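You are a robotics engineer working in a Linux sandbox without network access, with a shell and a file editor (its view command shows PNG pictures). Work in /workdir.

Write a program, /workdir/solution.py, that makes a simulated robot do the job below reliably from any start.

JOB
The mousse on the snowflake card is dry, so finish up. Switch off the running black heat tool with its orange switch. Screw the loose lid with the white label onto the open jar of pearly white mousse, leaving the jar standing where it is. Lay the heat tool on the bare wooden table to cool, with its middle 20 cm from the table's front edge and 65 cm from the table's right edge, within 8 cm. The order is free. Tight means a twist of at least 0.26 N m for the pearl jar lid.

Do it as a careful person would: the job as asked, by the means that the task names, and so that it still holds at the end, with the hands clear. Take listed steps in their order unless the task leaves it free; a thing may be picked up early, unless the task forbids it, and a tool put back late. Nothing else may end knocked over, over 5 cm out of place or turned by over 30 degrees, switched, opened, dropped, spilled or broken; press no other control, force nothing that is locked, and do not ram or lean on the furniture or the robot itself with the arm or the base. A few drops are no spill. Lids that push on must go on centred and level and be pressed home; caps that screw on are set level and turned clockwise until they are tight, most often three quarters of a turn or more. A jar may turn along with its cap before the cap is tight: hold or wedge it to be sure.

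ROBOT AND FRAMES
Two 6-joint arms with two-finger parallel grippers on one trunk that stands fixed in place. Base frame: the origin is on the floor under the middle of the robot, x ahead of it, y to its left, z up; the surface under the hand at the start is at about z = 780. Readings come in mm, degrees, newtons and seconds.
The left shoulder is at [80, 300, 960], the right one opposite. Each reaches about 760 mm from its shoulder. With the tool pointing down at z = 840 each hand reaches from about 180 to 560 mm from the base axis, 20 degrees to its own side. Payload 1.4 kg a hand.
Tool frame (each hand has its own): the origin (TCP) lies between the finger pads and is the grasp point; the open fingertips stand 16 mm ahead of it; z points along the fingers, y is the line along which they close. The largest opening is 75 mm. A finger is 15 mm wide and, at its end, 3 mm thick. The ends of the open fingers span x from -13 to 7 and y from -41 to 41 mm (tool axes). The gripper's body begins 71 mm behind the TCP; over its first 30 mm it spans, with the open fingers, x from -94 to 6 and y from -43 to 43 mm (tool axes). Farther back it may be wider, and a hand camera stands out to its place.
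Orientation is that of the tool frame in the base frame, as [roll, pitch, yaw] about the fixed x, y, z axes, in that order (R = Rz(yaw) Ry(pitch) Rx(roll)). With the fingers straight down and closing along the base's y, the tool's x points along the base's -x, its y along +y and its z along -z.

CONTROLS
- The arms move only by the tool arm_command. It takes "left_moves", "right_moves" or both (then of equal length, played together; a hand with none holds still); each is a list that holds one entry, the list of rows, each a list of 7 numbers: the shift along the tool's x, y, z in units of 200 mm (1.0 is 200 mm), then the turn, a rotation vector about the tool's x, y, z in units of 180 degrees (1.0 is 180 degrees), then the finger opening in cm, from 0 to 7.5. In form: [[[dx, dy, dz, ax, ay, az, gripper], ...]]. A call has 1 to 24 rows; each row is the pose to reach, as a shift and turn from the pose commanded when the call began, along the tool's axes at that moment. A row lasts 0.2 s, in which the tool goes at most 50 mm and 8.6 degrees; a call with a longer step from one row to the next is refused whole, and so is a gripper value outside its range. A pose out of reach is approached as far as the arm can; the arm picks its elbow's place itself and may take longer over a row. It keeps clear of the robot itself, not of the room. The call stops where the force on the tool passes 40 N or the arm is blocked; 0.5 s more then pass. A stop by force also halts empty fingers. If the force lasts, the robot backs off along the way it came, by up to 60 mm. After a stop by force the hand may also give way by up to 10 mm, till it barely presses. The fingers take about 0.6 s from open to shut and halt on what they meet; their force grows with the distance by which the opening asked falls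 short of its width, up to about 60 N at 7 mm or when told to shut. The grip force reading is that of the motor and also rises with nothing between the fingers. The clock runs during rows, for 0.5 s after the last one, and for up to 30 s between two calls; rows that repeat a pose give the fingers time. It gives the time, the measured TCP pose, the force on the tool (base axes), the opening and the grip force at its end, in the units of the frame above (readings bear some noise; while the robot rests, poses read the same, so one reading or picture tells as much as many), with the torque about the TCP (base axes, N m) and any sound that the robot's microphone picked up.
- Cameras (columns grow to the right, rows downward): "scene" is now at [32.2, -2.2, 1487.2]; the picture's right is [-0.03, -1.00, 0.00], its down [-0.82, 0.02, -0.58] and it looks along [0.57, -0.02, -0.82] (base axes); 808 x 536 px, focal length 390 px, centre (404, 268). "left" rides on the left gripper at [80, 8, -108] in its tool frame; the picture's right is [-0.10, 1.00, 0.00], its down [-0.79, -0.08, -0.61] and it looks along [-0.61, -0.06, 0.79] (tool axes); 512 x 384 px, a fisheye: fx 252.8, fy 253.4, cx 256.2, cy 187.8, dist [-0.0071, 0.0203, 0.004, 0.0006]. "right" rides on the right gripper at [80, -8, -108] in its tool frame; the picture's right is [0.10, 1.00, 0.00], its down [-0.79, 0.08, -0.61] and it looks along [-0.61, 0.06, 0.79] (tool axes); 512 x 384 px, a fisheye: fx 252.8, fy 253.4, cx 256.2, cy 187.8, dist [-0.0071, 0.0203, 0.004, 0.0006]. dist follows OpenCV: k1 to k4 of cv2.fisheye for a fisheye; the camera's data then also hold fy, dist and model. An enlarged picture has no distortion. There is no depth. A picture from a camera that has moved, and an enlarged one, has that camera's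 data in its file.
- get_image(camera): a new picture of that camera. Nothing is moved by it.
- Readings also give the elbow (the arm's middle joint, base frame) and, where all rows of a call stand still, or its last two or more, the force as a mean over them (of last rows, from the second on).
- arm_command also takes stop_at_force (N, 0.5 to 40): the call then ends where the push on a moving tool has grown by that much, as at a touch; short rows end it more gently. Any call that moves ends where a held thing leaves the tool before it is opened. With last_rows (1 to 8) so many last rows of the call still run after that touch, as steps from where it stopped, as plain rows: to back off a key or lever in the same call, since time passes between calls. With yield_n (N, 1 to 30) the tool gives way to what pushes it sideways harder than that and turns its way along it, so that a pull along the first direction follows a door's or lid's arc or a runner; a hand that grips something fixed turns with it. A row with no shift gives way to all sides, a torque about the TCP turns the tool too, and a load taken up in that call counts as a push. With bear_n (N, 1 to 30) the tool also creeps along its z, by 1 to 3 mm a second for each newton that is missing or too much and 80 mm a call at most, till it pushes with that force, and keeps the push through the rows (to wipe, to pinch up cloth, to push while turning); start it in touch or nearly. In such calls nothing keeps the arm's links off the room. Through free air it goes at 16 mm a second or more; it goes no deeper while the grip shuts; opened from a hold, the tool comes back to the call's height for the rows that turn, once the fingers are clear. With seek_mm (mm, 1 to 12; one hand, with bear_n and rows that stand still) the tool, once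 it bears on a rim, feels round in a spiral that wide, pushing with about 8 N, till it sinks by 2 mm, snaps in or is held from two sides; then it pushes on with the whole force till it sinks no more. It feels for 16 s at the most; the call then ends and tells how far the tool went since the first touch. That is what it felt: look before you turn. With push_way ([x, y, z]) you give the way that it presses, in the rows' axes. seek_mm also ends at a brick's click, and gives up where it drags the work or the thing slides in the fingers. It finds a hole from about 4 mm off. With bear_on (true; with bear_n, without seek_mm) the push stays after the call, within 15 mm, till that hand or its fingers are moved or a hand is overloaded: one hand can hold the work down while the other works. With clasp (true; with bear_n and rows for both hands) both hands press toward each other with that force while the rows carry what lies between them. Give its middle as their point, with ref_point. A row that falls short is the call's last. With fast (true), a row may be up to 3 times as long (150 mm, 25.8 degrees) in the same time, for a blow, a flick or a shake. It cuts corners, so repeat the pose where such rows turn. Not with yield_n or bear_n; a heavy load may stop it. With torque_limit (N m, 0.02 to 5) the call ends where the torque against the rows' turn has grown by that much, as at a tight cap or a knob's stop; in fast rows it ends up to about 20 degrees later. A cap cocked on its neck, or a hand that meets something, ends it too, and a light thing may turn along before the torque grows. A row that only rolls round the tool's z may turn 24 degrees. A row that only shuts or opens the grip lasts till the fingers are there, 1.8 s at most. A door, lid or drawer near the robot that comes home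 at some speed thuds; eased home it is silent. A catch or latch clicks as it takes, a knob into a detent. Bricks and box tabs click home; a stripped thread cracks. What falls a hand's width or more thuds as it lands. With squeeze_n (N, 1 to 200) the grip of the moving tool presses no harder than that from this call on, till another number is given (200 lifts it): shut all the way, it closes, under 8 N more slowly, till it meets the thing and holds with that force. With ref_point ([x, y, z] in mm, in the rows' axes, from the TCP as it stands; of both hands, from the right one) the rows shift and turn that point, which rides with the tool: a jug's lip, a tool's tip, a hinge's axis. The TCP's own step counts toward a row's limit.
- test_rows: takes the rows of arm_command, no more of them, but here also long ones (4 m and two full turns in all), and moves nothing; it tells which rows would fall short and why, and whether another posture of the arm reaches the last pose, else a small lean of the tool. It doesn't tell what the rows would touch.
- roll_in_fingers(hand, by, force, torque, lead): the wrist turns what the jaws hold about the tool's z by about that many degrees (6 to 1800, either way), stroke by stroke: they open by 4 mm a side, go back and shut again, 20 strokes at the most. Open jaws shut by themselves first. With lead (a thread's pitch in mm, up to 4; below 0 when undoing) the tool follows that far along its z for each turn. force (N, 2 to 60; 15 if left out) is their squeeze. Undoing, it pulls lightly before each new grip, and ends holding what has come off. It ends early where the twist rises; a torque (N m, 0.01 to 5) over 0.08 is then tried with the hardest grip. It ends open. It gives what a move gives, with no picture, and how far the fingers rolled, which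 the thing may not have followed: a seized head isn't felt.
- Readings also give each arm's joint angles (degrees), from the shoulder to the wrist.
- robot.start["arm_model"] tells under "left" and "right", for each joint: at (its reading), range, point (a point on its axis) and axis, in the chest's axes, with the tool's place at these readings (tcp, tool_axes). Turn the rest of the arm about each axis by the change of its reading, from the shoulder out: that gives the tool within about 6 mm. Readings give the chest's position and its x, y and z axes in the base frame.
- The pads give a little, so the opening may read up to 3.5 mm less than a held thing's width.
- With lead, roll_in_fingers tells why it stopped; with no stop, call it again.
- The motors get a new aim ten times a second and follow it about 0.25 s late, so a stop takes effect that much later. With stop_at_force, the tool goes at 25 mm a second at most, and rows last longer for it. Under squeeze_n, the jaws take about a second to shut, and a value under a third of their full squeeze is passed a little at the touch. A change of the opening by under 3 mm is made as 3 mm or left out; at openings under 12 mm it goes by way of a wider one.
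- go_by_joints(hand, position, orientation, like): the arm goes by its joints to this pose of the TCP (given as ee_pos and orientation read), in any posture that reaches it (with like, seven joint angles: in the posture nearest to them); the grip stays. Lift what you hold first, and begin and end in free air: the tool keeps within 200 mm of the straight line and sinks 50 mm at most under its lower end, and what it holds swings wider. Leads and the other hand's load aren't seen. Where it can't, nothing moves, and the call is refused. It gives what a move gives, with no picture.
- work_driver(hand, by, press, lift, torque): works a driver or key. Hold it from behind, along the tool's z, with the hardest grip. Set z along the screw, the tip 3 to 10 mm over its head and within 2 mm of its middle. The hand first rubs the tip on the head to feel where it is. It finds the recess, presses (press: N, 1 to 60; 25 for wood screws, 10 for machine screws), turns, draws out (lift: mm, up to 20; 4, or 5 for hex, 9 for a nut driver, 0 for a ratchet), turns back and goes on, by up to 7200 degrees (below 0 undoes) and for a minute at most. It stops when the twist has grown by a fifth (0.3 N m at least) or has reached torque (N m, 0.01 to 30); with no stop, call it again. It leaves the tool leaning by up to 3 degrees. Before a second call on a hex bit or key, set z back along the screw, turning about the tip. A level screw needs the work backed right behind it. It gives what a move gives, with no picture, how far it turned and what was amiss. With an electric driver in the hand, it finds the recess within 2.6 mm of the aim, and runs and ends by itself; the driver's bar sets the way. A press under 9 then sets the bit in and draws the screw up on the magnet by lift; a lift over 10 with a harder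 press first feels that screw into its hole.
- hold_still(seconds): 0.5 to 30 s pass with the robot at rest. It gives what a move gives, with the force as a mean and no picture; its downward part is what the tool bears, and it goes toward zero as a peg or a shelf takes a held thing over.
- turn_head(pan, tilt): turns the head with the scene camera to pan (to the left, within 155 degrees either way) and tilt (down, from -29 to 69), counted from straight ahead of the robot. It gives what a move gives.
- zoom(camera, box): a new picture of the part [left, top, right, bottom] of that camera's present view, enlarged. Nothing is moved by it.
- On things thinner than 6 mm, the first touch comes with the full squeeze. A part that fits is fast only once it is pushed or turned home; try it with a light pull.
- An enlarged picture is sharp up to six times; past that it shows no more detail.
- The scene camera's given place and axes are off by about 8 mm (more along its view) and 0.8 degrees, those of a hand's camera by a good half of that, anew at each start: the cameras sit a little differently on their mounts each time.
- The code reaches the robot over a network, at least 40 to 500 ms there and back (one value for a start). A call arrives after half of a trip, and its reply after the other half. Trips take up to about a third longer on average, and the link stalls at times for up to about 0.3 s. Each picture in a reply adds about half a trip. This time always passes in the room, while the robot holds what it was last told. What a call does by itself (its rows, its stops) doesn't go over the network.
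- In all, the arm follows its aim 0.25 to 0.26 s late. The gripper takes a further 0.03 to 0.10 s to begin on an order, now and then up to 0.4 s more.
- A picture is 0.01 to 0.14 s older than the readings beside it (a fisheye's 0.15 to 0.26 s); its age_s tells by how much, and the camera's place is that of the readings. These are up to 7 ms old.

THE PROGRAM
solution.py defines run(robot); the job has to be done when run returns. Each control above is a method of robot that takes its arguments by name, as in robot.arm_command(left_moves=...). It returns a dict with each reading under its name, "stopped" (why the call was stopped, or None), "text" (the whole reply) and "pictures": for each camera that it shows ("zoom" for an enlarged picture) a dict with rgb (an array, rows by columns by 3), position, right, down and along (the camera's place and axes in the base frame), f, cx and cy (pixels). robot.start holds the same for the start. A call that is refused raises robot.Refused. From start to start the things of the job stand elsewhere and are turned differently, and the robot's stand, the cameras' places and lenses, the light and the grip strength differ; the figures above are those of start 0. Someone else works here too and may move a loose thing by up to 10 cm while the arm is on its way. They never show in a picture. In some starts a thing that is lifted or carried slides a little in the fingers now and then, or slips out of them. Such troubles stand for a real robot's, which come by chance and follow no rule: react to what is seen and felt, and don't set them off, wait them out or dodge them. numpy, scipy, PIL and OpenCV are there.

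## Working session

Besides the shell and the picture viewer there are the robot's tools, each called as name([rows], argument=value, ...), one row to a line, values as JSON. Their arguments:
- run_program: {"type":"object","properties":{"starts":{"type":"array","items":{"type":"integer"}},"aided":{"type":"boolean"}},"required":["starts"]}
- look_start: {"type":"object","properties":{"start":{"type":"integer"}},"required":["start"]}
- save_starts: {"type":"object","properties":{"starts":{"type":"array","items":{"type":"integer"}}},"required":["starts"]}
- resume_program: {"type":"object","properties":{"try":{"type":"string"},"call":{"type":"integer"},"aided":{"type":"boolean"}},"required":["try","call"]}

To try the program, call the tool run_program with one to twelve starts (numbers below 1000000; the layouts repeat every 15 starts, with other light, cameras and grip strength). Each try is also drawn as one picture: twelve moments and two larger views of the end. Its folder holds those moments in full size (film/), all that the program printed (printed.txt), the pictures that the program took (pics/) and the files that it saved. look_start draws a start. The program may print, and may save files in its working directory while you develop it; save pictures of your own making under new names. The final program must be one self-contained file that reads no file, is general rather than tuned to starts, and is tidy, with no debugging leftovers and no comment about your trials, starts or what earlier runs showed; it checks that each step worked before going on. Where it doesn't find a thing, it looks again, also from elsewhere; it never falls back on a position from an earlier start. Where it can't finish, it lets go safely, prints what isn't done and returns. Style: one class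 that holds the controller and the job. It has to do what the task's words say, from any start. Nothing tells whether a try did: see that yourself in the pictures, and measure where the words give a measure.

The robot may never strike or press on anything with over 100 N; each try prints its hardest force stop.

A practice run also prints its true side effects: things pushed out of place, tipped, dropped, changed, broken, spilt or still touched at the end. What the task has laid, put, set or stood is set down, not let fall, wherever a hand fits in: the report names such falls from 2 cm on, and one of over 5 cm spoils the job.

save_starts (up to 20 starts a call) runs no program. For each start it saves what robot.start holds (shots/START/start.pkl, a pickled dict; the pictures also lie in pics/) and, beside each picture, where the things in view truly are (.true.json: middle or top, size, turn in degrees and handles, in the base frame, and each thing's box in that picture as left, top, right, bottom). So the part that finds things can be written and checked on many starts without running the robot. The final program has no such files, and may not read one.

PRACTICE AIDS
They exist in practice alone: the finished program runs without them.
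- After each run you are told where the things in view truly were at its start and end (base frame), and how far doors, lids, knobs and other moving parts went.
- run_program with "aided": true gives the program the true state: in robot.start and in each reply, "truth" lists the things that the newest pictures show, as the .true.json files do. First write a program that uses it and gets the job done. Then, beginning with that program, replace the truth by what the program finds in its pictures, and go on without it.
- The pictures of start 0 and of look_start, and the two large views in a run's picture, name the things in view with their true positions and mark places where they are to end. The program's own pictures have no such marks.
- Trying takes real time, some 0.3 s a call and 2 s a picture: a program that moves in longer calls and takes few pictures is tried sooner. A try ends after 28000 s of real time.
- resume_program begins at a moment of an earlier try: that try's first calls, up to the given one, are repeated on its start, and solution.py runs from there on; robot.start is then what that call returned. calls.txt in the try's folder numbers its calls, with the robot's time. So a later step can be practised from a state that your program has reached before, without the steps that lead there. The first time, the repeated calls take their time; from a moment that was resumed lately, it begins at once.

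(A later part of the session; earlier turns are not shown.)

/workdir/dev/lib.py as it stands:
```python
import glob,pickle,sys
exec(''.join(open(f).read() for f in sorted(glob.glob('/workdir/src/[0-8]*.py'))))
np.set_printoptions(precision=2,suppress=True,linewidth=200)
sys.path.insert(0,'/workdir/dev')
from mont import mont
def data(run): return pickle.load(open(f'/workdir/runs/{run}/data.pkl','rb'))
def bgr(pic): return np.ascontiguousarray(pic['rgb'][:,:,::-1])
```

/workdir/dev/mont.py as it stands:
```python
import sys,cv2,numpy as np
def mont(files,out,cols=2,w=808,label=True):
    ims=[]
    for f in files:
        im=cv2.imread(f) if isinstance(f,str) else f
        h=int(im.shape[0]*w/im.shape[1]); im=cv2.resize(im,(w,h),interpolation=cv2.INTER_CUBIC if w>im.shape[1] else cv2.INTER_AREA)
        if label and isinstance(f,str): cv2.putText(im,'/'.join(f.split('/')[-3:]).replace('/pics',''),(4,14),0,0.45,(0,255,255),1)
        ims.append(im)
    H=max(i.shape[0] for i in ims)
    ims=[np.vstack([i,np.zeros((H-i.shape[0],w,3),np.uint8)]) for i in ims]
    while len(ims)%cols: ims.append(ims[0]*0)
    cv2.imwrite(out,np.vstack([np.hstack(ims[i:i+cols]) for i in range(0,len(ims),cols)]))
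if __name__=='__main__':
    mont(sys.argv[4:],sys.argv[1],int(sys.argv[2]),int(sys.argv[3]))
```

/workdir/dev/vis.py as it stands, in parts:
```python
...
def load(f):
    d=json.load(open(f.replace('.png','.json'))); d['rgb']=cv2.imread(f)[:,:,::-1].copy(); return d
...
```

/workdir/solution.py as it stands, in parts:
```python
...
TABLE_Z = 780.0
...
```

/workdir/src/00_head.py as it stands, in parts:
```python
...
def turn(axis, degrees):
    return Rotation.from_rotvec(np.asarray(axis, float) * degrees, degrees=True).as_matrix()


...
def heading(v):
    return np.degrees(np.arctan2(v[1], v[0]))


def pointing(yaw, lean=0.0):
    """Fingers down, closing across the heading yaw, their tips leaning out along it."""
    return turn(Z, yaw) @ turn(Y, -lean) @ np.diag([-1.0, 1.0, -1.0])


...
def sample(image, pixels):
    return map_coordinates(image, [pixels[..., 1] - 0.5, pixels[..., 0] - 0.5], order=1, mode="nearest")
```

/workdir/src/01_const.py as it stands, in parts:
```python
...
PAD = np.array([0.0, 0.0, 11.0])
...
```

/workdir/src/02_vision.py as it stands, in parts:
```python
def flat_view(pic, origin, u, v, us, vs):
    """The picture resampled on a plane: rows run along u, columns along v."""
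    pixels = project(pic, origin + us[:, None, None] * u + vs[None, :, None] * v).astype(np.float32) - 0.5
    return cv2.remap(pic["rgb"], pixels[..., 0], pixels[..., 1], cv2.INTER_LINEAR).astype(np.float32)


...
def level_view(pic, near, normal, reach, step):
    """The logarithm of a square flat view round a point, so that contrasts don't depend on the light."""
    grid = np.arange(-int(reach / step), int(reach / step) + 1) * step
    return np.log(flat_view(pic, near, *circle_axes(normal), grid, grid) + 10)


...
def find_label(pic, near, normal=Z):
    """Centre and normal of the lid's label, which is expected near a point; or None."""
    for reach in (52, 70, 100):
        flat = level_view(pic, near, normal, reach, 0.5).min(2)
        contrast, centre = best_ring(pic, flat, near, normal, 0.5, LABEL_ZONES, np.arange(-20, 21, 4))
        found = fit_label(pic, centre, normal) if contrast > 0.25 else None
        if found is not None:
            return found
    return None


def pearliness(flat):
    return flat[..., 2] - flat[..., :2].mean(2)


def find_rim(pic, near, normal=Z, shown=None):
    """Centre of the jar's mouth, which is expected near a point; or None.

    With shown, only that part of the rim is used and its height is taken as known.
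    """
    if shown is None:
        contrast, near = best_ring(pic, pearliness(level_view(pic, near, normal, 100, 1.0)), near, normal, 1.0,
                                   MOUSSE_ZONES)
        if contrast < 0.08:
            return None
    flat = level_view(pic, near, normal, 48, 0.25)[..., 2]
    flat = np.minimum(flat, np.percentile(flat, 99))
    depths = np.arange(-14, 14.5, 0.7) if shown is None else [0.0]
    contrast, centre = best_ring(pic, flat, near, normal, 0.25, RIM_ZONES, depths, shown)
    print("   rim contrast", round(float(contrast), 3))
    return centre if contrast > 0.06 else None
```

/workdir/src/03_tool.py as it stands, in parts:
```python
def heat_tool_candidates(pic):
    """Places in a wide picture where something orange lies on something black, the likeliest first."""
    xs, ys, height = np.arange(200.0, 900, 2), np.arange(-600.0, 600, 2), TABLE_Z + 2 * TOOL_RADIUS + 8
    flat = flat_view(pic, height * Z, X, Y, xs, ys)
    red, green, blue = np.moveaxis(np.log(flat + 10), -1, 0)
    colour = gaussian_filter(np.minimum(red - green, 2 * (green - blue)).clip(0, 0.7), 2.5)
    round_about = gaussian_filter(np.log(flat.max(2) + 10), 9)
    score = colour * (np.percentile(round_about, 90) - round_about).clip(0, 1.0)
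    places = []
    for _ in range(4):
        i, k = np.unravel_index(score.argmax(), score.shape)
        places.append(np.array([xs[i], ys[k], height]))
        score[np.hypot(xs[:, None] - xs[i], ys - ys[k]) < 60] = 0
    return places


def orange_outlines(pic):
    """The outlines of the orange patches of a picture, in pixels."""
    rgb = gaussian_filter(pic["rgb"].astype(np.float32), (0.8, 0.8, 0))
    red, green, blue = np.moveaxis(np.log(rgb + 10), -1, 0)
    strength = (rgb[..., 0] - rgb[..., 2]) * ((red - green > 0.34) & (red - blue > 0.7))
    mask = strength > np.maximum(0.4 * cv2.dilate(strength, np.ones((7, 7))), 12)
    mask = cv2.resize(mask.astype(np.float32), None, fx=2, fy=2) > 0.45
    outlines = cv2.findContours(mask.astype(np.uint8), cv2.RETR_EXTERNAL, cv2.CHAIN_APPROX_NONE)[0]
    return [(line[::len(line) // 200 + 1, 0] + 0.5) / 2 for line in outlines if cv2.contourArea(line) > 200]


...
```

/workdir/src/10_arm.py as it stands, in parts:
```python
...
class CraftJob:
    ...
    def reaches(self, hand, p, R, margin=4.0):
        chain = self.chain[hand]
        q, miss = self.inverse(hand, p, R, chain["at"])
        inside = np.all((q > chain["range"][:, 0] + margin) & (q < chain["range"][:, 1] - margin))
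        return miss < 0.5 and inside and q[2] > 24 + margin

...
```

View /workdir/pics/m.png

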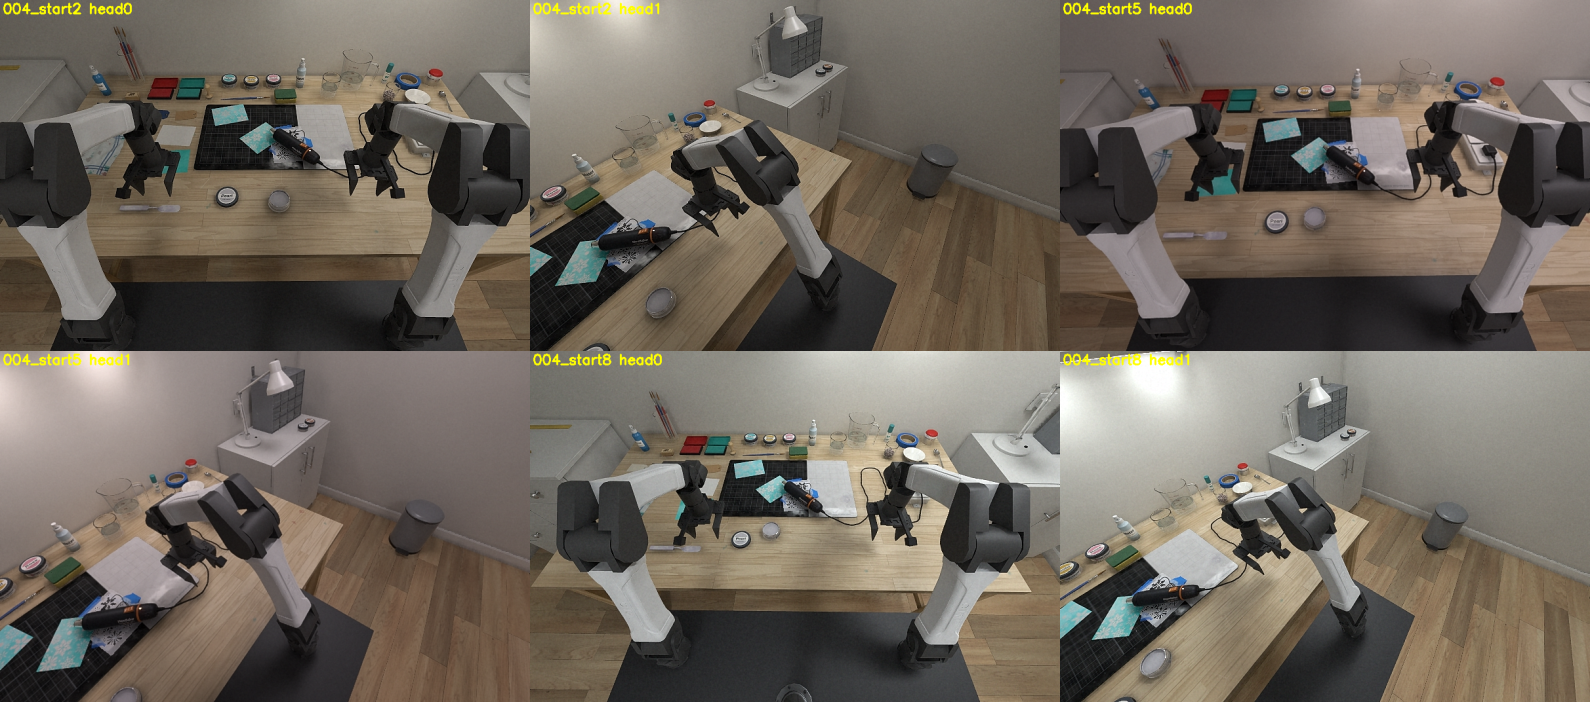

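```bash
cd /workdir && cat > /tmp/a.py <<'E'
exec(open('/workdir/dev/lib.py').read())
ims=[]
for r in ('004_start2','004_start5','004_start8'):
    for e in data(r):
        if e['tag'] in ('head1',):
            xs,ys=np.arange(1150.,0,-2.5),np.arange(150.,-1250,-2.5)
            f=flat_view(e['pic'],TABLE_Z*Z,X,Y,xs,ys); ims.append(f[...,::-1].astype(np.uint8))
mont(ims,'pics/m.png',3,540)
E
python3 /tmp/a.py
```

```text
(no output)
```

View /workdir/pics/m.png

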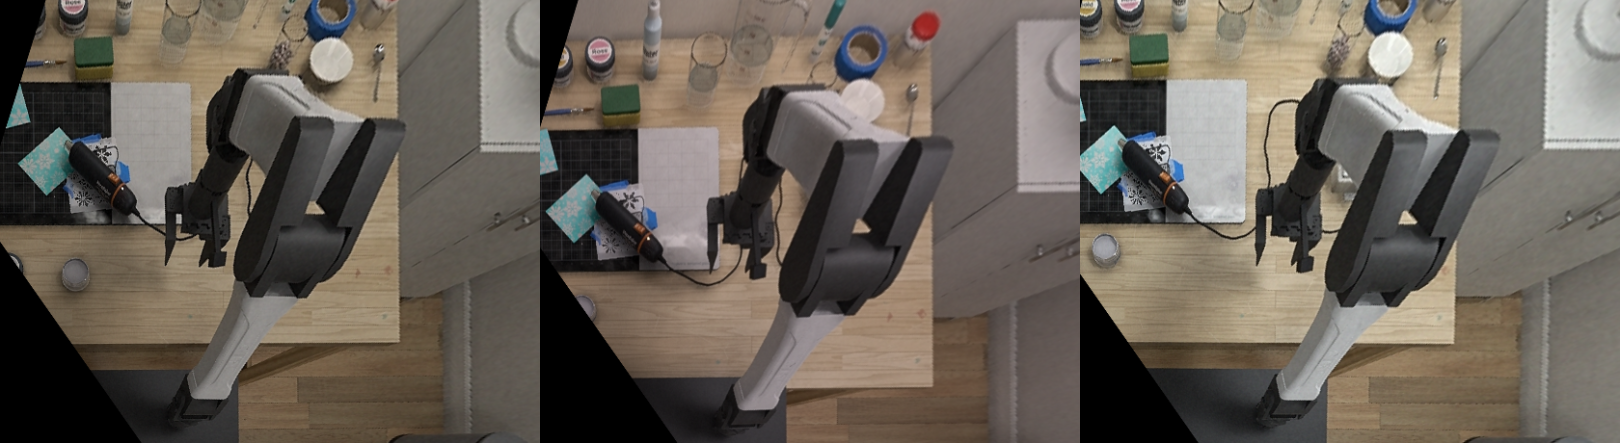

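```bash
cd /workdir && cat > src/04_scene.py <<'E'


def peaks(score, xs, ys, height, count):
    """The places of the highest separate peaks of a map."""
    places = []
    for _ in range(count):
        i, k = np.unravel_index(score.argmax(), score.shape)
        places.append(np.array([xs[i], ys[k], height]))
        score = np.where(np.hypot(xs[:, None] - xs[i], ys - ys[k]) < 55, -np.inf, score)
    return places


def disc_candidates(pic, height, measure, inner, outer):
    """Places in a wide picture where measure is higher within inner than all round at outer, the likeliest first."""
    xs, ys = np.arange(130.0, 720, 2), np.arange(-500.0, 500, 2)
    image = measure(np.log(flat_view(pic, height * Z, X, Y, xs, ys) + 10))
    i, k = np.mgrid[-25:26, -25:26] * 2.0
    r, sector = np.hypot(i, k), np.floor(np.arctan2(k, i) / np.pi * 4) % 8

    def mean_over(area):
        return cv2.filter2D(image, -1, (area / area.sum()).astype(np.float32))

    steps = [mean_over((sector == n) & (r < inner)) - mean_over((sector == n) & (np.abs(r - outer) < 3))
             for n in range(8)]
    return peaks(np.sort(steps, 0)[:4].mean(0), xs, ys, height, 3)


def find_table_corner(pic):
    """The table's front right corner and the table's axes (away from the robot, to the left, up), or None."""
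    step, found = 4.0, []
    us, vs = np.arange(0.0, 1150, step), np.arange(-1250.0, 0, step)
    for yaw in range(-15, 16):
        axes = turn(Z, yaw)
        flat = np.log(flat_view(pic, TABLE_Z * Z, axes[:, 0], axes[:, 1], us, vs) + 10)
        off = flat - np.median(flat[(us > 280) & (us < 420)][:, vs > -220], axis=(0, 1))
        wood = np.exp(-(off[..., 1].clip(None, 0) / 0.35) ** 2 - ((off[..., 0] - off[..., 2]) / 0.16) ** 2)
        front = gaussian_filter1d(wood, 1.5, axis=0, order=1).clip(0)[:, vs > -750].mean(1) * (us < 400)
        right = gaussian_filter1d(wood, 1.5, axis=1, order=1).clip(0)[us > us[front.argmax()]].mean(0) * (vs < -450)
        corner = axes @ [us[front.argmax()], vs[right.argmax()], TABLE_Z]
        found.append((front.max() + right.max(), min(front.max(), right.max()), corner, axes))
    _, weakest, corner, axes = max(found, key=lambda entry: entry[0])
    print("   table", round(float(_), 3), round(float(weakest), 3))
    return (corner, axes) if weakest > 0.025 else None


def clearance_map(pic, middle):
    """A function that tells how far points near middle lie from anything but bare wood and thin cord."""
    step = 2.0
    grid = np.arange(-360, 361, step)
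    flat = np.log(gaussian_filter(flat_view(pic, middle, X, Y, grid, grid), (1, 1, 0)) + 10)
    warmth = flat[..., 0] - flat[..., 2]
    near = np.abs(grid) < 80
    taken = (warmth < np.median(warmth[near][:, near]) - 0.2).astype(np.uint8)
    taken = cv2.morphologyEx(taken, cv2.MORPH_OPEN, cv2.getStructuringElement(cv2.MORPH_ELLIPSE, (9, 9)))
    room = cv2.distanceTransform(1 - taken, cv2.DIST_L2, 5) * step
    return lambda points: sample(room, ((points - middle)[..., 1::-1] - grid[0]) / step + 0.5)
E
python3 - <<'E'
s=open('/workdir/src/03_tool.py').read()
a=s.index("    score = colour"); b=s.index("def orange_outlines")
s=s[:a]+"    return peaks(colour * (np.percentile(round_about, 90) - round_about).clip(0, 1.0), xs, ys, height, 4)\n\n\n"+s[b:]
open('/workdir/src/03_tool.py','w').write(s)
E
cat > /tmp/a.py <<'E'
exec(open('/workdir/dev/lib.py').read())
import json,time
ims=[]
for r in ('004_start2','004_start5','004_start8'):
    for e in data(r):
        if e['tag'] in ('head1',):
            t=time.time(); c,A=find_table_corner(e['pic']); tb=np.array(e['truth']['craft table']['centre'])-[451.5,850,0]
            print(r,(c-tb)[:2],heading(A[:,0]),'goal err',(c+A@[200,650,0]-tb-[200,650,0])[:2],time.time()-t)
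        if e['tag']=='head0':
            tb=np.array(e['truth']['craft table']['centre'])-[451.5,850,0]; g=np.r_[(tb+[200,650,0])[:2],780]
            f=clearance_map(e['pic'],g); P=g+np.stack([*np.meshgrid(np.arange(300,-300,-2.),np.arange(300,-300,-2.),indexing='ij'),np.zeros((300,300))],-1)
            ims.append(cv2.applyColorMap(np.clip(f(P)*2.5,0,255).astype(np.uint8),cv2.COLORMAP_JET))
for s in range(15):
    st=pickle.load(open(f'shots/{s}/start.pkl','rb')); pic=st['pictures']['scene']
    T={t['name']:t for t in json.load(open(f'shots/{s}/pics/000_scene.true.json'))['things']}
    a=disc_candidates(pic,793.5,lambda f:f.min(2),26,33); b=disc_candidates(pic,808,pearliness,28,42)
    print(s,'lid',*[(c-T['pearl jar lid']['centre'])[:2] for c in a[:2]],'jar',*[(c-T['pearl mousse jar']['centre'])[:2] for c in b])
mont(ims,'pics/m.png',3,300)
E
python3 /tmp/a.py
```

```text
   table 0.294 0.124
004_start2 [ 9.5 18. ] 0.0 goal err [ 9.5 18. ] 0.28672218322753906
   table 0.188 0.083
004_start5 [ 21.5 -20. ] 0.0 goal err [ 21.5 -20. ] 0.3128662109375
   table 0.26 0.092
004_start8 [  3.18 -22.55] -1.0 goal err [ 14.5  -26.14] 0.32182860374450684
0 lid [12.  8.] [212. 338.] jar [396. -22.] [ 312. -130.] [8. 6.]
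1 lid [10.  8.] [122. 338.] jar [378.  10.] [286. -84.] [ 4. 10.]
2 lid [-2. 16.] [146. 388.] jar [122. 350.] [188. 354.] [ 10. 182.]
3 lid [ 14. -10.] [ 278. -564.] jar [ 279. -167.] [ 9. -9.] [ 41. 125.]
4 lid [328. 338.] [-10.   0.] jar [ 243. -154.] [-15.  -4.] [  7. 138.]
5 lid [234. 338.] [-4. -8.] jar [ 218. -183.] [-8. -9.] [-20. 107.]
6 lid [-8. -2.] [172. 338.] jar [ 171. -208.] [-11.  -2.] [-67.  80.]
7 lid [4. 8.] [152. 338.] jar [ 238. -197.] [-4.  7.] [ 2. 93.]
8 lid [18. -6.] [-278.  186.] jar [ 205. -188.] [-29. 100.] [13. -6.]
9 lid [-8.  4.] [ 224. -710.] jar [ 278. -129.] [-12.   3.] [ 44. 157.]
10 lid [-4.  2.] [194. 338.] jar [ 195. -117.] [-37. 173.] [-13.   1.]
11 lid [18.  2.] [378.  64.] jar [16.  2.] [ 278. -152.] [ 38. 132.]
12 lid [-6.  2.] [204. 286.] jar [-8.  5.] [ 300. -163.] [ 68. 113.]
13 lid [4. 0.] [204. 338.] jar [357.  -5.] [ 263. -101.] [-1. -1.]
14 lid [-2. -6.] [378. -38.] jar [-5. -6.] [ 283. -208.] [53. 76.]
```

View /workdir/pics/m.png

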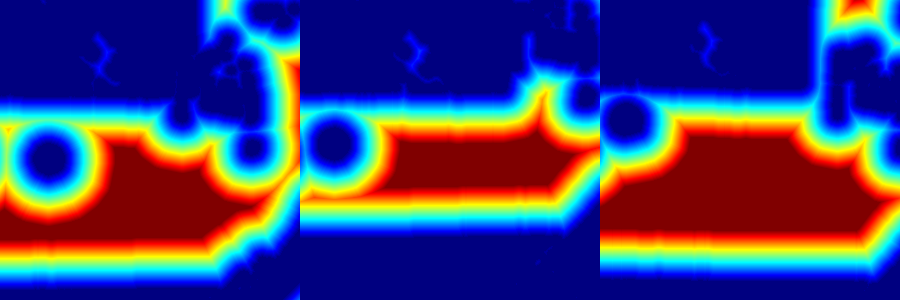

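```bash
cd /workdir && python3 - <<'E'
s=open('/workdir/src/02_vision.py').read()
s=s.replace('''def pearliness(flat):
    return flat[..., 2] - flat[..., :2].mean(2)
''','''def whiteness(flat):
    return flat.min(2)


def greyness(flat):
    """How far the colours of a level view depart from wood toward grey."""
    blue = flat[..., 2] - flat[..., :2].mean(2)
    return (blue - np.percentile(blue, 15)).clip(0, 0.28)
''').replace("pearliness(level_view","greyness(level_view").replace("flat = level_view(pic, near, normal, reach, 0.5).min(2)","flat = whiteness(level_view(pic, near, normal, reach, 0.5))")
open('/workdir/src/02_vision.py','w').write(s)
s=open('/workdir/src/04_scene.py').read()
s=s.replace("np.sort(steps, 0)[:4].mean(0), xs, ys, height, 3)","np.sort(steps, 0)[:5].mean(0), xs, ys, height, 4)")
open('/workdir/src/04_scene.py','w').write(s)
E
cat > /tmp/a.py <<'E'
exec(open('/workdir/dev/lib.py').read())
import json,time
for s in range(15):
    st=pickle.load(open(f'shots/{s}/start.pkl','rb')); pic=st['pictures']['scene']
    T={t['name']:t for t in json.load(open(f'shots/{s}/pics/000_scene.true.json'))['things']}
    a=disc_candidates(pic,793.5,whiteness,26,33); b=disc_candidates(pic,806,greyness,28,46)
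    print(s,'lid',*[(c-T['pearl jar lid']['centre'])[:2] for c in a[:2]],'jar',*[(c-T['pearl mousse jar']['centre'])[:2] for c in b[:3]])
for r in ('004_start2','004_start5','004_start8'):
    for e in data(r):
        if e['tag'] in ('s_lid','s_jar'):
            n='pearl jar lid' if e['tag']=='s_lid' else 'pearl mousse jar'; c=np.array(e['truth'][n]['centre'])+[0,0,7 if 'lid' in n else 15]
            f=find_label(e['pic'],c); g=find_rim(e['pic'],c)
            print(r,e['tag'],e['pic']['f'],None if f is None else (f[0]-c,f[1]),None if g is None else g-c)
# feasible strokes
class Rb: start=pickle.load(open('shots/0/start.pkl','rb'))
j=CraftJob(Rb)
for hand,jar in (('left',[322,6]),('left',[420,-60]),('right',[420,-60]),('left',[477,96]),('left',[413,-17]),('left',[277,72]),('left',[470,-120])):
    az=heading(np.array(jar)-j.chain[hand]['point'][0][:2])
    for lean in (12,18,24,30):
        ok=[all(j.reaches(hand,np.r_[jar,z]-pointing(az+d,lean)@PAD,pointing(az+d,lean)) for z in (810,850)) for d in range(-120,121,10)]
        print(hand,jar,lean,''.join('#' if o else '.' for o in ok))
print(j.chain['left']['point'])
E
python3 /tmp/a.py
```

```text
0 lid [12.  8.] [212. 338.] jar [10.  6.] [ 74. 154.] [ 26. 334.]
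1 lid [10.  8.] [122. 338.] jar [ 6. 12.] [ 52. 202.] [  8. 380.]
2 lid [-2. 16.] [146. 388.] jar [ 10. 180.] [-4. 14.] [-30. 352.]
3 lid [ 14. -10.] [ 278. -564.] jar [ 39. 123.] [ 9. -7.] [ -7. 299.]
4 lid [328. 338.] [-10.   0.] jar [-13.  -2.] [  7. 138.] [-39. 318.]
5 lid [234. 338.] [-4. -8.] jar [-6. -9.] [-18. 105.] [-64. 279.]
6 lid [-8. -2.] [172. 338.] jar [-11.  -2.] [-63.  78.] [-111.  252.]
7 lid [4. 8.] [152. 338.] jar [ 2. 93.] [-2.  3.] [-28. 373.]
8 lid [18. -6.] [-278.  188.] jar [-29. 100.] [13. -8.] [-73. 270.]
9 lid [-8.  4.] [252. 288.] jar [-10.   1.] [ 44. 157.] [  0. 329.]
10 lid [-4.  2.] [194. 338.] jar [-35. 171.] [-11.   1.] [-79. 351.]
11 lid [378.  64.] [18.  2.] jar [16.  4.] [ 36. 132.] [140. 402.]
12 lid [-6.  2.] [204. 288.] jar [-6.  7.] [ 70. 111.] [ 26. 281.]
13 lid [4. 0.] [204. 338.] jar [ 3. -1.] [ 25. 183.] [-21. 359.]
14 lid [-2. -6.] [378. -38.] jar [-1. -4.] [55. 74.] [161. 348.]
   rim contrast 0.042
004_start2 s_lid 3363.0 (array([-2.  , 15.41, -1.41]), array([ 0.01, -0.01,  1.  ])) None
   rim contrast 0.224
004_start2 s_jar 3252.7 None [-0.01 13.51 -3.5 ]
   rim contrast 0.039
004_start5 s_lid 3230.7 (array([ 0.06, -9.06,  3.57]), array([-0.01,  0.  ,  1.  ])) None
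   rim contrast 0.27
004_start5 s_jar 3126.5 (array([-18.87, -12.52,  42.3 ]), array([0.09, 0.06, 0.99])) [  0.36 -10.26   5.6 ]
   rim contrast 0.039
004_start8 s_lid 3452.0 (array([21.09, -0.09, -4.18]), array([-0.01, -0.  ,  1.  ])) None
   rim contrast 0.263
004_start8 s_jar 3452.0 (array([-1.93, -6.27, 24.46]), array([0.07, 0.03, 1.  ])) [18.23 -1.9  -0.7 ]
left [322, 6] 12 .#######################.
left [322, 6] 18 .#######################.
left [322, 6] 24 ..#####################..
left [322, 6] 30 ..#####################..
left [420, -60] 12 ...###################...
left [420, -60] 18 ....#################....
left [420, -60] 24 ....#################....
left [420, -60] 30 ....#################....
right [420, -60] 12 .#######################.
right [420, -60] 18 .#######################.
right [420, -60] 24 ..#####################..
right [420, -60] 30 ..#####################..
left [477, 96] 12 .#######################.
left [477, 96] 18 .#######################.
left [477, 96] 24 ..#####################..
left [477, 96] 30 ..#####################..
left [413, -17] 12 .#######################.
left [413, -17] 18 .#######################.
left [413, -17] 24 ..#####################..
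left [413, -17] 30 ...###################...
left [277, 72] 12 .#######################.
left [277, 72] 18 .#######################.
left [277, 72] 24 ..#####################..
left [277, 72] 30 ..#####################..
left [470, -120] 12 .........................
left [470, -120] 18 .........................
left [470, -120] 24 .........................
left [470, -120] 30 .........#######.........
[[  60.1  299.9  919.2]
 [  80.1  299.8  960.1]
 [ 198.9  299.7 1195.9]
 [ 441.   299.3 1125.3]
 [ 480.7  299.3 1051.4]
 [ 441.2  299.1 1016. ]]
```

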